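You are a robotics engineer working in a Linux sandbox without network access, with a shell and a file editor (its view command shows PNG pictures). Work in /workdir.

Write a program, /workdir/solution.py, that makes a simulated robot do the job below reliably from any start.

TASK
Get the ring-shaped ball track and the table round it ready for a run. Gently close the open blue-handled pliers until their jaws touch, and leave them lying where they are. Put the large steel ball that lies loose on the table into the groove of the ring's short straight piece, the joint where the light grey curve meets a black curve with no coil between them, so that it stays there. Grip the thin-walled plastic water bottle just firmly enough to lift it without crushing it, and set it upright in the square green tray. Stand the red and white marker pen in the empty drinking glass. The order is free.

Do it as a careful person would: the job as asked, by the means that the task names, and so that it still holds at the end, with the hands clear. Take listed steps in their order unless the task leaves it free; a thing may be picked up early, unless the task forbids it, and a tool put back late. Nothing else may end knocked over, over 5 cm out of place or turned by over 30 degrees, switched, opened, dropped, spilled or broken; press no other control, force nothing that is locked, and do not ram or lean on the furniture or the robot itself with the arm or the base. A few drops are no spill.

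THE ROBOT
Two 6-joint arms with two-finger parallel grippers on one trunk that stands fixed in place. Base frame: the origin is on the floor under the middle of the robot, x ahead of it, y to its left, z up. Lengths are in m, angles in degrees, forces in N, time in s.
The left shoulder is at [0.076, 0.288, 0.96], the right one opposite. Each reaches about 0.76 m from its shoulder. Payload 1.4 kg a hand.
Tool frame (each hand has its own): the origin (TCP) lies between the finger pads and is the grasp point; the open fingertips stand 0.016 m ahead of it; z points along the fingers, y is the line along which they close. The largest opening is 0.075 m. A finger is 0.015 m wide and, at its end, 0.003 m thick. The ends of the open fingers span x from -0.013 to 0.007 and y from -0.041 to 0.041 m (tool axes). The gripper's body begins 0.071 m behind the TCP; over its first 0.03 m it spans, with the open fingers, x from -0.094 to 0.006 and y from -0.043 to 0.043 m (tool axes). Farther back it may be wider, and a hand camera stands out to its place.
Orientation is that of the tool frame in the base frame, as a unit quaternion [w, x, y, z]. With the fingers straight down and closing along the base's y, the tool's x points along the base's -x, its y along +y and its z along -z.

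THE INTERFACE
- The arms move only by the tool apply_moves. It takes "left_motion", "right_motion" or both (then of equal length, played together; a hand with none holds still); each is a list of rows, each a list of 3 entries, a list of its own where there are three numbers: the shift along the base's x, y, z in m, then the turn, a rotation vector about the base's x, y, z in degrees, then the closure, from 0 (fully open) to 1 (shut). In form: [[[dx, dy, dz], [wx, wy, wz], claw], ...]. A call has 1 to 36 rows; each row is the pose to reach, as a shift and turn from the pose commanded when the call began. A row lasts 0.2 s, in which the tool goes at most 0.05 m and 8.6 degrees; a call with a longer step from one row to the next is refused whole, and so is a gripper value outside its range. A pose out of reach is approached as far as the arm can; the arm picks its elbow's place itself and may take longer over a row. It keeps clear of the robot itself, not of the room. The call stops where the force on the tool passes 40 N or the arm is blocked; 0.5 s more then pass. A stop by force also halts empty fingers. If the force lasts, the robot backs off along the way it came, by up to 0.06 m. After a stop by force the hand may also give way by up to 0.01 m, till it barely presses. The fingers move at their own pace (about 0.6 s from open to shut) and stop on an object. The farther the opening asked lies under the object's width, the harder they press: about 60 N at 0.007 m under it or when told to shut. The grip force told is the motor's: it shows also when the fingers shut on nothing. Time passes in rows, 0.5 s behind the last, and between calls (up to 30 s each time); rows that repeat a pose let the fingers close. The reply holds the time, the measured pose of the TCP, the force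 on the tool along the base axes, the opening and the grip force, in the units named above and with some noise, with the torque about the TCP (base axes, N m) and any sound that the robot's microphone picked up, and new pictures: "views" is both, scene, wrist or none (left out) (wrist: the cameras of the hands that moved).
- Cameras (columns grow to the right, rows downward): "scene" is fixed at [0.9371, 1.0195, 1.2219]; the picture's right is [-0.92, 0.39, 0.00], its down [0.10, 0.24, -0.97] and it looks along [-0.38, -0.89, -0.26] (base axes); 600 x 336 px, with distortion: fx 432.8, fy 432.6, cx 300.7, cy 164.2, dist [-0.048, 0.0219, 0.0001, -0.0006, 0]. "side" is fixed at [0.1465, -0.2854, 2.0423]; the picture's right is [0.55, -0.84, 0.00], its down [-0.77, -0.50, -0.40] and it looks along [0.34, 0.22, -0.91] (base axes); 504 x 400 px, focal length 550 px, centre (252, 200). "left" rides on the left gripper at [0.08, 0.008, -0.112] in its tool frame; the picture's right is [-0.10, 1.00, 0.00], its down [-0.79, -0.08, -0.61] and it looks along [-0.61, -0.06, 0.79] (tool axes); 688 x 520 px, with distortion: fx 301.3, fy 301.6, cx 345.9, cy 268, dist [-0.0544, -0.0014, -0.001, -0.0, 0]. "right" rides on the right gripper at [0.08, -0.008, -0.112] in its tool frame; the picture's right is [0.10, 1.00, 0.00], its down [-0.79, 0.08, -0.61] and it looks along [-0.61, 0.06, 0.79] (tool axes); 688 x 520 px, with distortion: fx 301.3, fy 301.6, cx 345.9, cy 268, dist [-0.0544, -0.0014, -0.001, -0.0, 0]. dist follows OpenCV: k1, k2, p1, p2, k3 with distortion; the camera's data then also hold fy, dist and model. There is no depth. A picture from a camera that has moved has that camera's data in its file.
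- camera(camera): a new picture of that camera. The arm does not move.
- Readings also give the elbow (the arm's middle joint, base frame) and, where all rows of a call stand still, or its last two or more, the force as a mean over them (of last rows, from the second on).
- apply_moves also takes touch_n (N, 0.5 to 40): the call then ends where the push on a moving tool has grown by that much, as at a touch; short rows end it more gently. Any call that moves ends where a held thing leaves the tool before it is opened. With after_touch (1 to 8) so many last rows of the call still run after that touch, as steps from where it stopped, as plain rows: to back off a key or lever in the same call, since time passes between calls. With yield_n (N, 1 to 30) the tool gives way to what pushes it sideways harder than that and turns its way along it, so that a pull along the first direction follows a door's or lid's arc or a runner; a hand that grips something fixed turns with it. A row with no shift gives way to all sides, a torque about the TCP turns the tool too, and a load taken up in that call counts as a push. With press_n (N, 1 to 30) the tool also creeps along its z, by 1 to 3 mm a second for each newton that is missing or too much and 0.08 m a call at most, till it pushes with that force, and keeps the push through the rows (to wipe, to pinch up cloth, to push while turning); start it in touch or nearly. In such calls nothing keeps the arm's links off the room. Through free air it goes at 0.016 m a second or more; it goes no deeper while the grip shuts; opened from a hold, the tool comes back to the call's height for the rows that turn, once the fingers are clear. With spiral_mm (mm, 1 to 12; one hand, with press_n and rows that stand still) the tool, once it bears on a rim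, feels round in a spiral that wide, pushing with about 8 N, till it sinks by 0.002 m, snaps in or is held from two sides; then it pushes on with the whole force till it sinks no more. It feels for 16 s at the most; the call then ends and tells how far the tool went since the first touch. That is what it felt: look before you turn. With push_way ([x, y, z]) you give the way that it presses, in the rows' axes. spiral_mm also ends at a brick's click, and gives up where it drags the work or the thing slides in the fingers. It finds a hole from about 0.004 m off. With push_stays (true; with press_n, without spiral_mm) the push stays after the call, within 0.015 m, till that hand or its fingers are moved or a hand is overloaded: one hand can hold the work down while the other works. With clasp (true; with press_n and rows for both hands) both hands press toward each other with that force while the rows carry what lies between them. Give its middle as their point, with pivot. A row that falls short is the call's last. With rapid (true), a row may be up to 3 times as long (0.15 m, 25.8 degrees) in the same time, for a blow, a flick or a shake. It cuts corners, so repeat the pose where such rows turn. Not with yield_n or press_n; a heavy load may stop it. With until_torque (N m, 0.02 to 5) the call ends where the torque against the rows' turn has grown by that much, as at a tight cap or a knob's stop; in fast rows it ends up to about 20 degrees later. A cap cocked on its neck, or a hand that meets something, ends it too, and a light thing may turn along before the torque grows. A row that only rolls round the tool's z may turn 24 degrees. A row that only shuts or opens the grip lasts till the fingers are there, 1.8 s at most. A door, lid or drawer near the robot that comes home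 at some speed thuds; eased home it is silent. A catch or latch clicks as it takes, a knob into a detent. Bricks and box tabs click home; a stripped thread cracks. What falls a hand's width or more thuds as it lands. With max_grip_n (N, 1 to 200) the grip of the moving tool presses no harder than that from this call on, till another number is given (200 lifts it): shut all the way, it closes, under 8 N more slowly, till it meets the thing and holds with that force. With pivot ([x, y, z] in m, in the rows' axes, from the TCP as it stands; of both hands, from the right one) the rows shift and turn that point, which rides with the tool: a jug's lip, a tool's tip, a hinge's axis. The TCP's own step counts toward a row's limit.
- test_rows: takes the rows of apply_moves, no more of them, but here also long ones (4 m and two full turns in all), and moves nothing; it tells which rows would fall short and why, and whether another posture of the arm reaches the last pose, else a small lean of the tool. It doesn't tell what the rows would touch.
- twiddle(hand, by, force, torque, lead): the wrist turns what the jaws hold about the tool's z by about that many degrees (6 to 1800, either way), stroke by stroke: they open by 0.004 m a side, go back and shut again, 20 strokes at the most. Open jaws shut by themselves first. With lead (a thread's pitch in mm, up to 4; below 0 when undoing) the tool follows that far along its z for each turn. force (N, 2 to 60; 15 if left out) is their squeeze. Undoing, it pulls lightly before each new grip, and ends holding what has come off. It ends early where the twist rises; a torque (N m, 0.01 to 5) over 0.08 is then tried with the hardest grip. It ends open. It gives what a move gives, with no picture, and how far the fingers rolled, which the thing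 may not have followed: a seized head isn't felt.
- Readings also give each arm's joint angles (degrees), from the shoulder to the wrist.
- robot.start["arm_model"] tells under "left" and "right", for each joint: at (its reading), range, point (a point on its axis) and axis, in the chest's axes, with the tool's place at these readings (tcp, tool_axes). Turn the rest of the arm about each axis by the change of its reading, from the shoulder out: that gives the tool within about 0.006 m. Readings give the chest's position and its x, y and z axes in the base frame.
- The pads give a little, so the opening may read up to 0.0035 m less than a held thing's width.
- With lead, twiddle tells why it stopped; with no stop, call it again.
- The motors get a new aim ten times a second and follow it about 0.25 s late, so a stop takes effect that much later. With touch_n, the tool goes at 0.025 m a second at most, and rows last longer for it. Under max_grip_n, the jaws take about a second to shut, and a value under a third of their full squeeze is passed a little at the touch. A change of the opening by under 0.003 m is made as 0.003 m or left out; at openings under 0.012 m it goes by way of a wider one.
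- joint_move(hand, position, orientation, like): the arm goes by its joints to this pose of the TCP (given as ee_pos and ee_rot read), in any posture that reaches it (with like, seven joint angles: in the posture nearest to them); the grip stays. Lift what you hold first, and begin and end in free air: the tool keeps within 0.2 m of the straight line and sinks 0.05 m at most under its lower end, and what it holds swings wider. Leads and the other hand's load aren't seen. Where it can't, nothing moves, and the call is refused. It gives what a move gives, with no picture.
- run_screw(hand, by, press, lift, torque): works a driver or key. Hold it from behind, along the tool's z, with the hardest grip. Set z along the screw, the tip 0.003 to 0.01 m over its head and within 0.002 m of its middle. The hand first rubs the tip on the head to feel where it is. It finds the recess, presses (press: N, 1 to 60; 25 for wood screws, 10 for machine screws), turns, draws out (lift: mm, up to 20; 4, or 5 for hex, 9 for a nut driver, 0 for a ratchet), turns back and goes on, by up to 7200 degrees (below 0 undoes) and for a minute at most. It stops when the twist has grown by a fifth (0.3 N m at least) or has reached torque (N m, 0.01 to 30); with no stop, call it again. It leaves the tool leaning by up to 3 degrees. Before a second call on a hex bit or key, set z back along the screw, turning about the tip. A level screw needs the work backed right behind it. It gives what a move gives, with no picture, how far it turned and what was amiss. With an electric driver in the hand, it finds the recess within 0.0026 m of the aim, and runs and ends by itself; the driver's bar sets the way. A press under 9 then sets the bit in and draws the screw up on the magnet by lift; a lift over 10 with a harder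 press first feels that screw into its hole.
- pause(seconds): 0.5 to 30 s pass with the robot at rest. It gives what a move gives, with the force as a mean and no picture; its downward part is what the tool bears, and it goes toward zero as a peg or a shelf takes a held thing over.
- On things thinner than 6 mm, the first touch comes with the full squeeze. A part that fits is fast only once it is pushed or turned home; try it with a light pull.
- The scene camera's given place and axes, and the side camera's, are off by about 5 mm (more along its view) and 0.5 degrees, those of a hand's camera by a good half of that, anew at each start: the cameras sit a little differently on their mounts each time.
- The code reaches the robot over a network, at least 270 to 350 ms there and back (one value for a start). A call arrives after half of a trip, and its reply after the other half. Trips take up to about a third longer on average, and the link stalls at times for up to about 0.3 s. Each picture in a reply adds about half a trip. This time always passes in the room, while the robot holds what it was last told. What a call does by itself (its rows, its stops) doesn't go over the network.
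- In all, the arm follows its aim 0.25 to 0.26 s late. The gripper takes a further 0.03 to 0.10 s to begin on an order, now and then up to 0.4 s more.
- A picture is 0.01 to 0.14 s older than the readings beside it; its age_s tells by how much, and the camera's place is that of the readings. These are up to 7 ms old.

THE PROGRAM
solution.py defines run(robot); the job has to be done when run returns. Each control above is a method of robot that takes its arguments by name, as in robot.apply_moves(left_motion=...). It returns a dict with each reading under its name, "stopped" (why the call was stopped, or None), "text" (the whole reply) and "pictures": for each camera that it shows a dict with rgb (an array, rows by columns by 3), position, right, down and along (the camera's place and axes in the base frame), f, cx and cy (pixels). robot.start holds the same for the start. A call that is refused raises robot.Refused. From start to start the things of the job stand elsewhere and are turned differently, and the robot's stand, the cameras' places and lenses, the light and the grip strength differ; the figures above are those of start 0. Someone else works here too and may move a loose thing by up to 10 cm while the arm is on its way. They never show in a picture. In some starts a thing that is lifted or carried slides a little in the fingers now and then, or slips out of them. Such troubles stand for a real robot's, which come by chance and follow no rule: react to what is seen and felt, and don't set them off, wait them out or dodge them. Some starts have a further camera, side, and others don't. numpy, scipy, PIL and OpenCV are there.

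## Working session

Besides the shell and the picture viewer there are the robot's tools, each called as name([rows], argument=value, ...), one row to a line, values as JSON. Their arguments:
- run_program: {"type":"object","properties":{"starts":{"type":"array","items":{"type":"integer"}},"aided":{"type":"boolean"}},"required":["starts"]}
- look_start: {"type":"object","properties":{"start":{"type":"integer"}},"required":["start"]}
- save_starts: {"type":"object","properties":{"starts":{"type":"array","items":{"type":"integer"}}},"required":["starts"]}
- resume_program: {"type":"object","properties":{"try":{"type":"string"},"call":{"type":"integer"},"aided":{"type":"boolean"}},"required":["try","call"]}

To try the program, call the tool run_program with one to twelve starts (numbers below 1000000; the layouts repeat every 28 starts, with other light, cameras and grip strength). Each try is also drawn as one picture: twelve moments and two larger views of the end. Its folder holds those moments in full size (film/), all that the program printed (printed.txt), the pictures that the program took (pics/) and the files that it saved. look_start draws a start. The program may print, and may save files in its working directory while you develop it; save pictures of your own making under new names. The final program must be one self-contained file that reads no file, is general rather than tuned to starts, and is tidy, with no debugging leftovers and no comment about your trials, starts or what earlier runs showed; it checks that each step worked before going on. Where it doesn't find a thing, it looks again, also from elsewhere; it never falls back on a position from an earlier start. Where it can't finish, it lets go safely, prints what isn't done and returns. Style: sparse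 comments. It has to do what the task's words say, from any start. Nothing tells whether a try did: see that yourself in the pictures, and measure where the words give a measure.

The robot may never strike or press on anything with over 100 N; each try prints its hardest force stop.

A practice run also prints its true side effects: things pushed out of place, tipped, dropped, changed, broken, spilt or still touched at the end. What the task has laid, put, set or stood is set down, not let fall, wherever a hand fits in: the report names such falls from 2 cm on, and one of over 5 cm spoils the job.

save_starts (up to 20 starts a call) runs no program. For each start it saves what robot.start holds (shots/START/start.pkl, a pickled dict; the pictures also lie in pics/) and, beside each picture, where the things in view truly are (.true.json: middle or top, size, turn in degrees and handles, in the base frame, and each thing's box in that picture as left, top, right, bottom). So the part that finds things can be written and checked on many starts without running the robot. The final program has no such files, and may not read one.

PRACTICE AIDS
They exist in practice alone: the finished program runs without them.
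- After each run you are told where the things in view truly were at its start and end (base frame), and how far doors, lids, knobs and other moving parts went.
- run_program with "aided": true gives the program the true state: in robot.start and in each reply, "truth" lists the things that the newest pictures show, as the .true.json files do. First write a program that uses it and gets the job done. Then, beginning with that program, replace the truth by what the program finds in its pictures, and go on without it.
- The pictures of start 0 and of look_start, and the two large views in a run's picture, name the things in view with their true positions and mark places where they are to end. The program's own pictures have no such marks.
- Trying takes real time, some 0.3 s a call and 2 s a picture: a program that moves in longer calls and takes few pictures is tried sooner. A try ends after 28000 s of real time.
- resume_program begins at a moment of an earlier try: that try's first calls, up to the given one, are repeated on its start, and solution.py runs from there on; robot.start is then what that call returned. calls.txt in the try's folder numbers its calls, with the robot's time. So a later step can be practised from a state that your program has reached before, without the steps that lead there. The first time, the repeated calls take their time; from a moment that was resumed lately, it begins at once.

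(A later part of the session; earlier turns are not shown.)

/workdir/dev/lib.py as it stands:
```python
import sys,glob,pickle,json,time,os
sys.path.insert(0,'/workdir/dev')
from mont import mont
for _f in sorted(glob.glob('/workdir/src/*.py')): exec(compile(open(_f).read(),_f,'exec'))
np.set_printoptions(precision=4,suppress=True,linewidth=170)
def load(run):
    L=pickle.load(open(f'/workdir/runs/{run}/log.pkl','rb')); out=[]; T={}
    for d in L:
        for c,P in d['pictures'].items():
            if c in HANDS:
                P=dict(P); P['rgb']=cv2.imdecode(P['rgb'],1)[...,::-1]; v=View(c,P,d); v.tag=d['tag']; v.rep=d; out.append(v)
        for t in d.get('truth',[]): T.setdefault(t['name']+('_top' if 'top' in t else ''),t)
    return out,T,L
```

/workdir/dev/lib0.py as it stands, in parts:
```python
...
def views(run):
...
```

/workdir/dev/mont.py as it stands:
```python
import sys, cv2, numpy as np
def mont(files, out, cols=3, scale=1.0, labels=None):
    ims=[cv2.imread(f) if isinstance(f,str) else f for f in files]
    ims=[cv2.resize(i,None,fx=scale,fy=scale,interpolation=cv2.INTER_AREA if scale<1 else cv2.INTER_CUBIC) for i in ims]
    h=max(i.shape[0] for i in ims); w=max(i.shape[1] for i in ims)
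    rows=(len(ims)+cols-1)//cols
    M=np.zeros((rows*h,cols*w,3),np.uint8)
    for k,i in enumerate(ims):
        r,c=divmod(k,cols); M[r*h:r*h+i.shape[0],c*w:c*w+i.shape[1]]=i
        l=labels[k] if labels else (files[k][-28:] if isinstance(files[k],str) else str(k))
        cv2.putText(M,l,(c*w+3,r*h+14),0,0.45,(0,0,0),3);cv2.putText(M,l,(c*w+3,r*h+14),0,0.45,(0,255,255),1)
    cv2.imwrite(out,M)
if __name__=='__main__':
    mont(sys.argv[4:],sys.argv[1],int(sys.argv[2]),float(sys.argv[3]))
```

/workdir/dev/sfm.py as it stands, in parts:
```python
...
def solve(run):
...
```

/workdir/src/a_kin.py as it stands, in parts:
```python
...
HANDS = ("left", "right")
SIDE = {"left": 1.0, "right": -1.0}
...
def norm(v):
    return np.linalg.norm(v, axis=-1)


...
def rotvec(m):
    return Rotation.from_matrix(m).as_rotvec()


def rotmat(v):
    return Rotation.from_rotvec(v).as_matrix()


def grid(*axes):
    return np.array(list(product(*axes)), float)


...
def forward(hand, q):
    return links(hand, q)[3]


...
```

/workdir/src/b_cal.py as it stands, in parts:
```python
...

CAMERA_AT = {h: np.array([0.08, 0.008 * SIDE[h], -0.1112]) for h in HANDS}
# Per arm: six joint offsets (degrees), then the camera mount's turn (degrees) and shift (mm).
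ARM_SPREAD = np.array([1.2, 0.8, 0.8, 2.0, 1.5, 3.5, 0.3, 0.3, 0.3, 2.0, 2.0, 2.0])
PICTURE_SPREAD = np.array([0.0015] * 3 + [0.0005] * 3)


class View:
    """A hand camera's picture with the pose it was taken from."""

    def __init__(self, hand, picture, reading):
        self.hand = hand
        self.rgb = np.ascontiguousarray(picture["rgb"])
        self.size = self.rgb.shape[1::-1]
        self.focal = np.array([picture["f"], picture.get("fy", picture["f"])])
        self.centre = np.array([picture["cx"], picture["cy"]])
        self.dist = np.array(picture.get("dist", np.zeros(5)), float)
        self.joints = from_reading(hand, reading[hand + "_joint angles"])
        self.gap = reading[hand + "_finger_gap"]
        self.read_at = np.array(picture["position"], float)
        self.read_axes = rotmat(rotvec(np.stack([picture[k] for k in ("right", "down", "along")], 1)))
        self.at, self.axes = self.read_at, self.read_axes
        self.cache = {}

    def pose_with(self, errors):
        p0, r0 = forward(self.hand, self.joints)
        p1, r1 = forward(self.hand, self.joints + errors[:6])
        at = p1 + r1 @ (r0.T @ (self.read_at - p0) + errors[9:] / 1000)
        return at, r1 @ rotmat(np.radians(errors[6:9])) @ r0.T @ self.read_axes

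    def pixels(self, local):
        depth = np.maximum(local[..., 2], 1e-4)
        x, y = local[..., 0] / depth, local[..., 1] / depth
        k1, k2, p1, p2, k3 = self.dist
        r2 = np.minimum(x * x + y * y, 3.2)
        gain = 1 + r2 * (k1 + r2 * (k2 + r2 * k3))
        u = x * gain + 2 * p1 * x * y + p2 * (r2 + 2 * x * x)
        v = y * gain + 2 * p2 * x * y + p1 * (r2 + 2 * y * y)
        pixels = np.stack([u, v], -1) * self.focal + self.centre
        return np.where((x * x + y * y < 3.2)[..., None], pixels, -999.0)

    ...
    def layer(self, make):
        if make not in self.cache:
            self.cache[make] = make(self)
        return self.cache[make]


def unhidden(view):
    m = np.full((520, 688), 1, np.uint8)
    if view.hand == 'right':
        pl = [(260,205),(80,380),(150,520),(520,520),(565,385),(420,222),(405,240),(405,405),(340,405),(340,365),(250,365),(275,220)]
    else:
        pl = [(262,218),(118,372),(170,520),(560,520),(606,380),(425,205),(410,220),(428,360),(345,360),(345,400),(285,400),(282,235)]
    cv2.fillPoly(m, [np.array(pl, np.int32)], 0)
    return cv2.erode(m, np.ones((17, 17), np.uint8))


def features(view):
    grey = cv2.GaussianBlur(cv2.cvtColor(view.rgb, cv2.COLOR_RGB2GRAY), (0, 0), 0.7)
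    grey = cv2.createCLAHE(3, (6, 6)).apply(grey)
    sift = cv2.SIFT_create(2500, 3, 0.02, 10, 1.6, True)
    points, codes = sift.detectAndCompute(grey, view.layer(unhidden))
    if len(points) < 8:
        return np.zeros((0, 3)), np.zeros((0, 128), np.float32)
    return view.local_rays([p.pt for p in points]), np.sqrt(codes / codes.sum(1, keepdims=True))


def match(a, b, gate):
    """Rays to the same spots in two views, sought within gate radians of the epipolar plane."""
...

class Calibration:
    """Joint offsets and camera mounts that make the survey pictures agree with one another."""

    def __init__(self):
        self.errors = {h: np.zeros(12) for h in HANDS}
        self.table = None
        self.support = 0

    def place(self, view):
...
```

View /tmp/a.png

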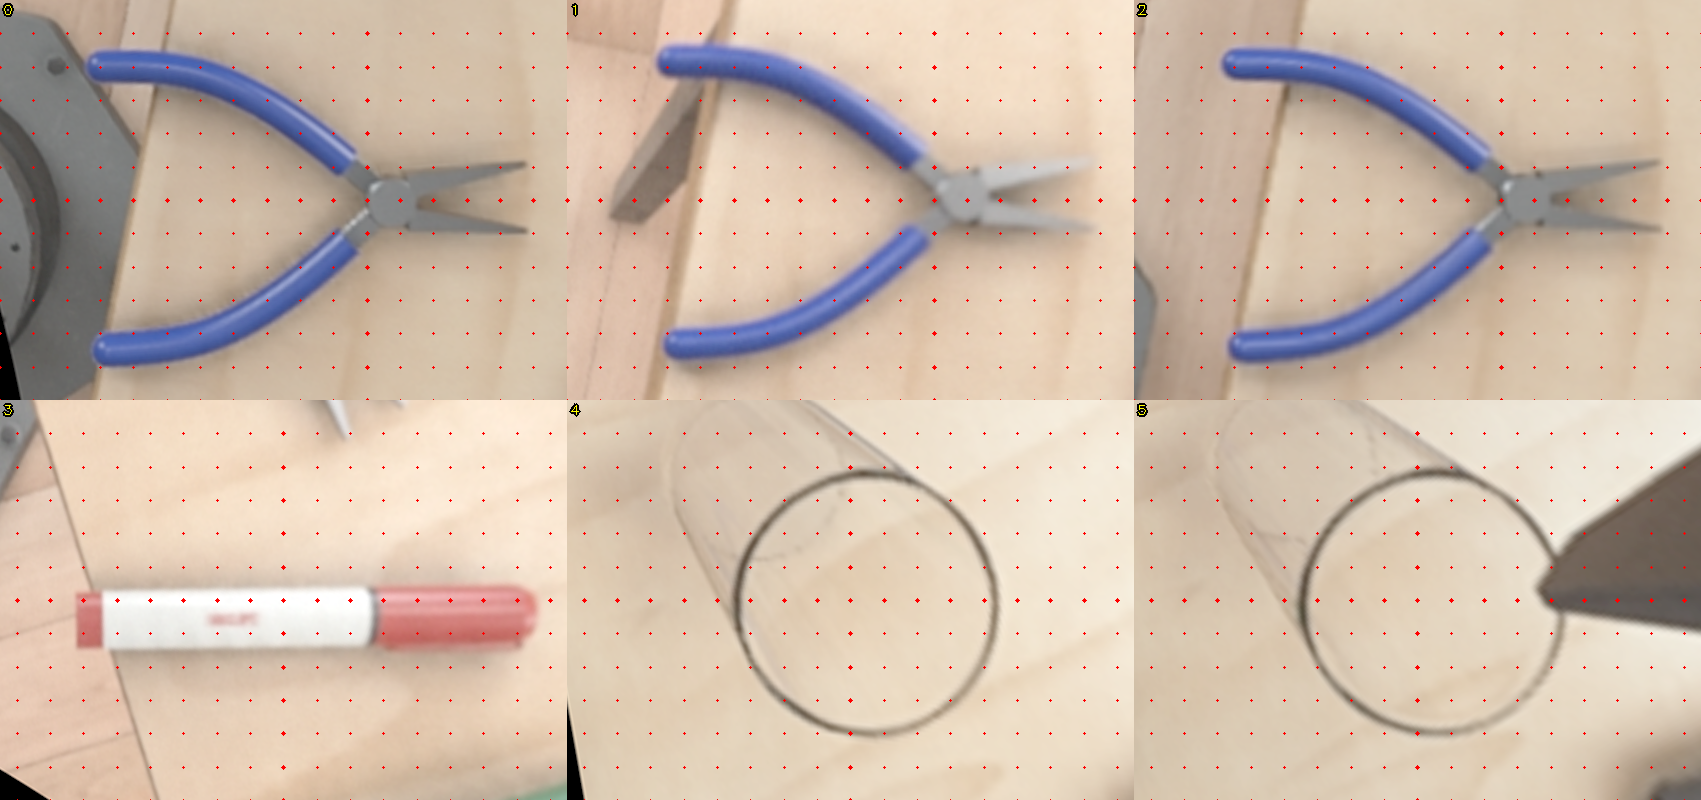

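View /tmp/b.png

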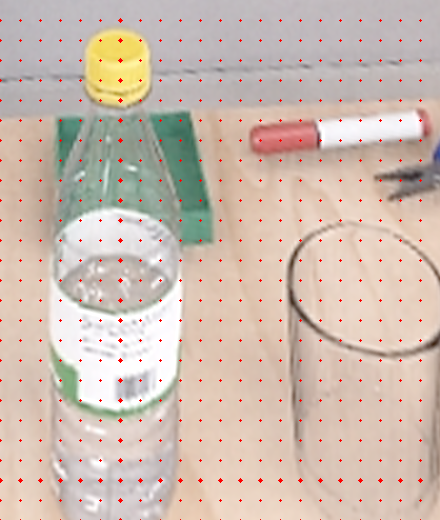

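```bash
cd /workdir
python3 - <<'E'
s=open('src/b_cal.py').read()
head=s[:s.index('CAMERA_AT =')]
view=s[s.index('class View:'):s.index('def unhidden')]
feat=s[s.index('def features'):s.index('class Calibration')]
view=view.replace('''        p1, r1 = forward(self.hand, self.joints + errors[:6])
        at = p1 + r1 @ (r0.T @ (self.read_at - p0) + errors[9:] / 1000)
''','''        p1, r1 = forward(self.hand, self.joints + joint_error(errors, self.joints))
        at = p1 + r1 @ (r0.T @ (self.read_at - p0) + errors[9:12] / 1000)
''').replace('''    def pixels(self, local):''','''    def pixels_on_tool(self, errors, points):
        p, r = forward(self.hand, self.joints + joint_error(errors, self.joints))
        at, axes = self.pose_with(errors)
        return self.pixels((p + points @ r.T - at) @ axes)

    def pixels(self, local):''').replace("        self.cache = {}\n","        self.errors = np.zeros(len(ARM_SPREAD))\n        self.cache = {}\n")
new=head+'''CAMERA_AT = {h: np.array([0.08, 0.008 * SIDE[h], -0.1112]) for h in HANDS}
FINGERTIPS = np.array([[0.0056, -0.0395, 0.0153], [0.0056, 0.0395, 0.0153]])
# Errors of an arm: joint offsets (degrees), the camera mount's turn (degrees) and shift (mm),
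# and the give of shoulder, elbow and wrist under their own weight (degrees per N m).
ARM_USUAL = np.r_[np.zeros(12), 0.0, 0.0, 0.0]
ARM_SPREAD = np.array([1.2, 0.8, 0.8, 2.0, 1.5, 3.5, 0.3, 0.3, 0.3, 3.0, 3.0, 3.0, 0.2, 0.3, 1.0])
PICTURE_SPREAD = np.array([0.0015] * 3 + [0.0004] * 3)


def joint_error(errors, q):
    shoulder, elbow, pitch = np.moveaxis(np.radians(q[..., 1:4]), -1, 0)
    on_wrist = 1.3 * np.sin(shoulder + elbow + pitch) * np.cos(np.radians(q[..., 4]))
    on_elbow = on_wrist + 4.4 * np.sin(shoulder + elbow - 0.24)
    on_shoulder = on_elbow + 7.8 * np.sin(shoulder)
    error = np.broadcast_to(errors[:6], q.shape).copy()
    error[..., 1:4] += errors[12:] * np.stack([on_shoulder, on_elbow, on_wrist], -1)
    return error


'''+view+'''def hand_parts(gap):
    """Corner points, in the tool frame, of convex pieces that cover what a hand's camera sees of it."""
    profile = np.array([[0.007, 0.016, 0.003], [-0.009, 0.016, 0.003], [0.007, -0.056, 0.028],
                        [-0.05, -0.056, 0.028], [-0.088, -0.056, 0.006], [0.007, -0.066, 0.028]])
    parts = [grid([-0.094, 0.006], [-0.05, 0.05], [-0.062, -0.1])]
    for side in (-1, 1):
        parts.append(np.array([[x, side * (gap / 2 + k * t), z] for x, z, t in profile for k in (0, 1)]))
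        parts.append(grid([-0.09, 0.007], [side * (gap / 2 + 0.028), 0], [-0.057, -0.07]))
    return parts


def unhidden(view):
    """1 where the picture is clear of its own hand."""
    mask = np.ones(view.size[::-1], np.uint8)
    for part in hand_parts(view.gap):
        pixels = view.pixels_on_tool(view.errors, part)
        cv2.fillConvexPoly(mask, cv2.convexHull(pixels[pixels[:, 0] > -900].round().astype(np.int32)), 0)
    return cv2.erode(mask, np.ones((7, 7), np.uint8))


def find_fingertips(views):
    """Pixels of the two open fingertips: the hand is what stays dark in all its pictures."""
    steady = np.percentile([v.rgb.max(2) for v in views], 70, axis=0).astype(np.float32)
    tips = []
    for guess in views[0].pixels_on_tool(ARM_USUAL, FINGERTIPS):
        x, y = np.round(guess).astype(int) - [32, 30]
        patch = cv2.resize(steady[y:y + 72, x:x + 64], None, fx=4, fy=4, interpolation=cv2.INTER_CUBIC)
        dark = patch < (np.percentile(patch[-24:], 10) + np.median(patch[:100])) / 2
        count, labels = cv2.connectedComponents(dark.astype(np.uint8))
        at_foot = np.bincount(labels[-1], minlength=count + 1)[1:]
        rows, columns = np.nonzero(labels == at_foot.argmax() + 1)
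        if len(rows) < 500 or rows.min() < 3:
            return None
        top = rows <= np.sort(rows)[40] + 16
        tips.append(np.array([columns[top].mean(), rows[top].mean()]) / 4 - 0.375 + [x, y])
    return np.array(tips)


'''+feat.replace("view.layer(unhidden))","cv2.erode(unhidden(view), np.ones((13, 13), np.uint8)))")+'''def epipolar_misses(a, b, rays_a, rays_b):
    """Misses in pixels, and their slopes by the turn and shift of both cameras."""
    da, db, base = rays_a @ a.axes.T, rays_b @ b.axes.T, b.at - a.at
    across_a, across_b, normal = np.cross(db, base), np.cross(base, da), np.cross(da, db)
    gain = a.focal[0] / np.maximum(np.hypot(norm(across_a), norm(across_b)), 0.2 * norm(base))
    slope = np.c_[np.cross(da, across_a), -normal, np.cross(db, across_b), normal]
    return normal @ base * gain, slope * gain[:, None]


def crossing_heights(a, b, rays_a, rays_b):
    """Heights at which matched rays cross, with the same slopes, and how sure each height is."""
    def heights(move):
        da, db = rays_a @ (rotmat(move[:3]) @ a.axes).T, rays_b @ (rotmat(move[6:9]) @ b.axes).T
        at, normal = a.at + move[3:6], np.cross(da, db)
        depth = np.sum(np.cross(b.at + move[9:] - at, db) * normal, 1) / (norm(normal) ** 2 + 1e-9)
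        return at[2] + da[:, 2] * depth

    height = heights(np.zeros(12))
    slope = np.stack([(heights(step) - height) / 1e-5 for step in np.eye(12) * 1e-5], 1)
    return height, slope, 0.4 / a.focal[0] * norm(slope[:, [0, 1, 2, 6, 7, 8]]) + 0.0003


class Calibration:
    """The arms' errors and the table's height that make the survey pictures agree."""

    def __init__(self):
        self.errors = {h: ARM_USUAL.copy() for h in HANDS}
        self.table = None
        self.support = 0

    def place(self, view):
        view.errors = self.errors[view.hand]
        view.at, view.axes = view.pose_with(view.errors)
        return view

    def fit(self, views):
        size = len(ARM_USUAL)
        usual = np.r_[ARM_USUAL, ARM_USUAL, np.zeros(6 * len(views) + 1)]
        spread = np.r_[ARM_SPREAD, ARM_SPREAD, np.tile(PICTURE_SPREAD, len(views)), 1e3]
        own = {h: [v for v in views if v.hand == h] for h in HANDS}
        tips = {h: find_fingertips(own[h]) for h in HANDS if len(own[h]) >= 3}
        x = usual.copy()
        self._apply(views, x)
        for gate, scales in ((0.15, np.geomspace(20, 1, 16)), (0.008, np.geomspace(2, 0.8, 8))):
            pairs = [(i, j, *match(views[i], views[j], gate)) for i, j in combinations(range(len(views)), 2)]
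            pairs = [pair for pair in pairs if len(pair[2]) >= 6]
            if gate < 0.1:
                x[-1] = self._table_level(views, pairs)
            for scale in scales:
                slopes = [self._pose_slope(views, k, len(x)) for k in range(len(views))]
                terms = []
                for i, j, rays_a, rays_b in pairs:
                    both = np.r_[slopes[i], slopes[j]]
                    miss, slope = epipolar_misses(views[i], views[j], rays_a, rays_b)
                    terms.append((miss / scale, slope @ both / scale))
                    if gate < 0.1:
                        height, slope, doubt = crossing_heights(views[i], views[j], rays_a, rays_b)
                        slope = slope @ both
                        slope[:, -1] = -1
                        weight = (np.abs(miss) < 1.2) / (2 * scale * doubt)
                        terms.append(((height - x[-1]) * weight, slope * weight[:, None]))
                terms = [(m / (1 + m * m), s / (1 + m * m)[:, None]) for m, s in terms]
                for n, hand in enumerate(HANDS):
                    if tips.get(hand) is not None:
                        miss, slope = self._tip_misses(own[hand][0], tips[hand])
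                        terms.append((miss, np.pad(slope, ((0, 0), (n * size, len(x) - (n + 1) * size)))))
                terms.append(((x - usual) / spread, np.diag(1 / spread)))
                miss, slope = (np.concatenate(part) for part in zip(*terms))
                x = x - np.linalg.solve(slope.T @ slope, slope.T @ miss)
                self._apply(views, x)
        self._table_level(views, pairs)
        self.table = x[-1]

    def _apply(self, views, x):
        size = len(ARM_USUAL)
        self.errors = dict(zip(HANDS, x[:2 * size].reshape(2, size)))
        for view, own in zip(views, x[2 * size:-1].reshape(-1, 6)):
            self.place(view)
            view.axes, view.at = rotmat(own[:3]) @ view.axes, view.at + own[3:]

    @staticmethod
    def _pose_slope(views, k, unknowns):
        view, slope, size = views[k], np.zeros((6, unknowns)), len(ARM_USUAL)
        at, axes = view.pose_with(view.errors)
        for n, step in enumerate(np.eye(size) * 0.01):
            at2, axes2 = view.pose_with(view.errors + step)
            slope[:, size * HANDS.index(view.hand) + n] = np.r_[rotvec(axes2 @ axes.T), at2 - at] / 0.01
        slope[:, 2 * size + 6 * k:2 * size + 6 * k + 6] = np.eye(6)
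        return slope

    @staticmethod
    def _tip_misses(view, tips):
        def miss(errors):
            return (view.pixels_on_tool(errors, FINGERTIPS) - tips).ravel() / 0.4

        now = miss(view.errors)
        return now, np.stack([(miss(view.errors + step) - now) / 0.01 for step in np.eye(len(ARM_USUAL)) * 0.01], 1)

    def _table_level(self, views, pairs):
        levels = np.arange(0.6, 0.9, 0.0005)
        votes = np.zeros(len(levels))
        for i, j, rays_a, rays_b in pairs:
            height, _, doubt = crossing_heights(views[i], views[j], rays_a, rays_b)
            good = (np.abs(epipolar_misses(views[i], views[j], rays_a, rays_b)[0]) < 0.8) & (doubt < 0.004)
            votes += np.exp(-0.5 * ((height[good] - levels[:, None]) / 0.002) ** 2).sum(1)
        self.support = votes.max()
        return levels[votes.argmax()]
'''
open('src/b_cal.py','w').write(new)
E
cat > dev/t_cal.py <<'E'
exec(open('/workdir/dev/lib.py').read())
for run in sys.argv[1:]:
    Vs,T,L=load(run); Vs=[v for v in Vs if v.tag=='view']
    t=time.time(); C=Calibration(); C.fit(Vs); print(run,'all',C.table,C.support,time.time()-t); [print('  ',np.round(C.errors[h],2)) for h in HANDS]
    pickle.dump((C.errors,C.table,[(v.at,v.axes) for v in Vs]),open(f'/workdir/dev/{run}.cal2','wb'))
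    d=np.array([np.r_[np.degrees(rotvec(v.axes@v.pose_with(v.errors)[1].T)),(v.at-v.pose_with(v.errors)[0])*1e3] for v in Vs]); print('  own',d.std(0))
mont([cv2.convertScaleAbs(v.rgb[...,::-1]*(0.6+0.4*unhidden(v))[...,None],alpha=1.6) for v in(Vs[0],Vs[-1])],'/tmp/a.png',2,1)
E
export OMP_NUM_THREADS=1 OPENBLAS_NUM_THREADS=1; (timeout 400 python3 dev/t_cal.py 005_start0 > /tmp/s0.txt 2>&1 &) ; timeout 400 python3 dev/t_cal.py 005_start1 006_start0; sleep 8; cat /tmp/s0.txt
```

```text
005_start1 all 0.7488050124657796 3558.349604614838 27.1501886844635
   [ 1.63 -0.05  0.23  2.39 -0.36  0.06  0.03 -0.35 -0.78 -2.72 -1.99  2.43  0.02  0.03  0.3 ]
   [ 1.13 -0.3   0.24 -0.38  0.96  2.04  0.09 -0.16 -0.37 -2.87 -0.08  5.23  0.05 -0.1   0.36]
  own [0.0897 0.0706 0.1244 0.4071 0.6583 0.3397]
006_start0 all 0.7459428240086958 882.0716188238578 5.940174341201782
   [ 1.21  0.14  0.04  0.47 -0.43  5.86 -0.24 -0.27 -0.32  0.31 -0.99 -1.27  0.04  0.14  0.17]
   [ 0.88  0.16 -0.   -1.59 -1.34 -2.67  0.43 -0.14 -0.13 -2.06  2.35  3.42  0.05 -0.05  0.42]
  own [0.1036 0.0997 0.1491 0.4179 0.4988 0.2374]
005_start0 all 0.7441487397417843 5039.117090985705 28.945829153060913
   [ 1.09  0.36  0.23  0.09 -0.19  6.85 -0.09 -0.17  0.57 -0.16  1.91  0.19  0.01  0.14  0.25]
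   [ 0.9  -0.36  0.67 -2.46 -1.48 -2.74  0.3  -0.08 -0.39 -2.21  3.35  4.63  0.04  0.07  0.32]
  own [0.1504 0.0836 0.1369 0.5883 0.7357 0.5327]
```

View /tmp/a.png

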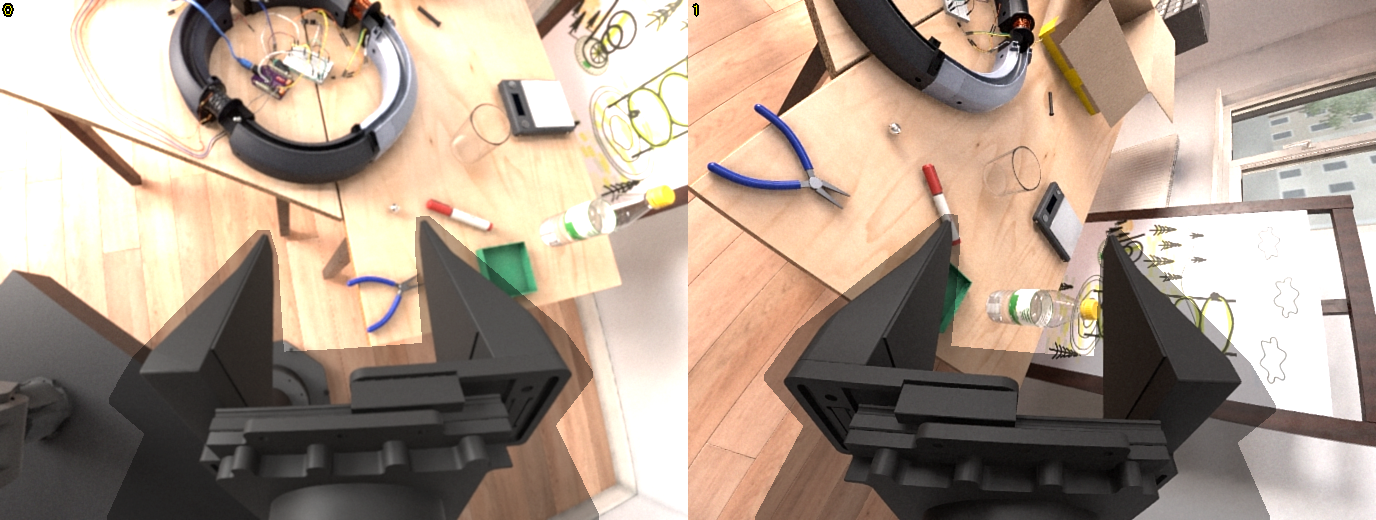

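```bash
cd /workdir; ls; ls src dev runs
```

```text
dev
pics
runs
shots
solution.py
src
start0
dev:
005_start0.cal
005_start0.cal2
005_start0.gt
005_start1.cal
005_start1.cal2
005_start1.gt
006_start0.cal2
core0.py
gauge.py
guard.py
k0.py
kinfit.py
lib.py
lib0.py
mock0.py
mont.py
rec.py
sfm.py
summ.py
t_cal.py
t_obj.py
t_ring.py
t_ring2.py
t_survey.py
t_tip.py
x1.py
x2.py
x3.py
x4.py

runs:
003_start0
004_start0
004_start1
004_start4
005_start0
005_start1
006_start0
007_start0

src:
a_kin.py
b_cal.py
```

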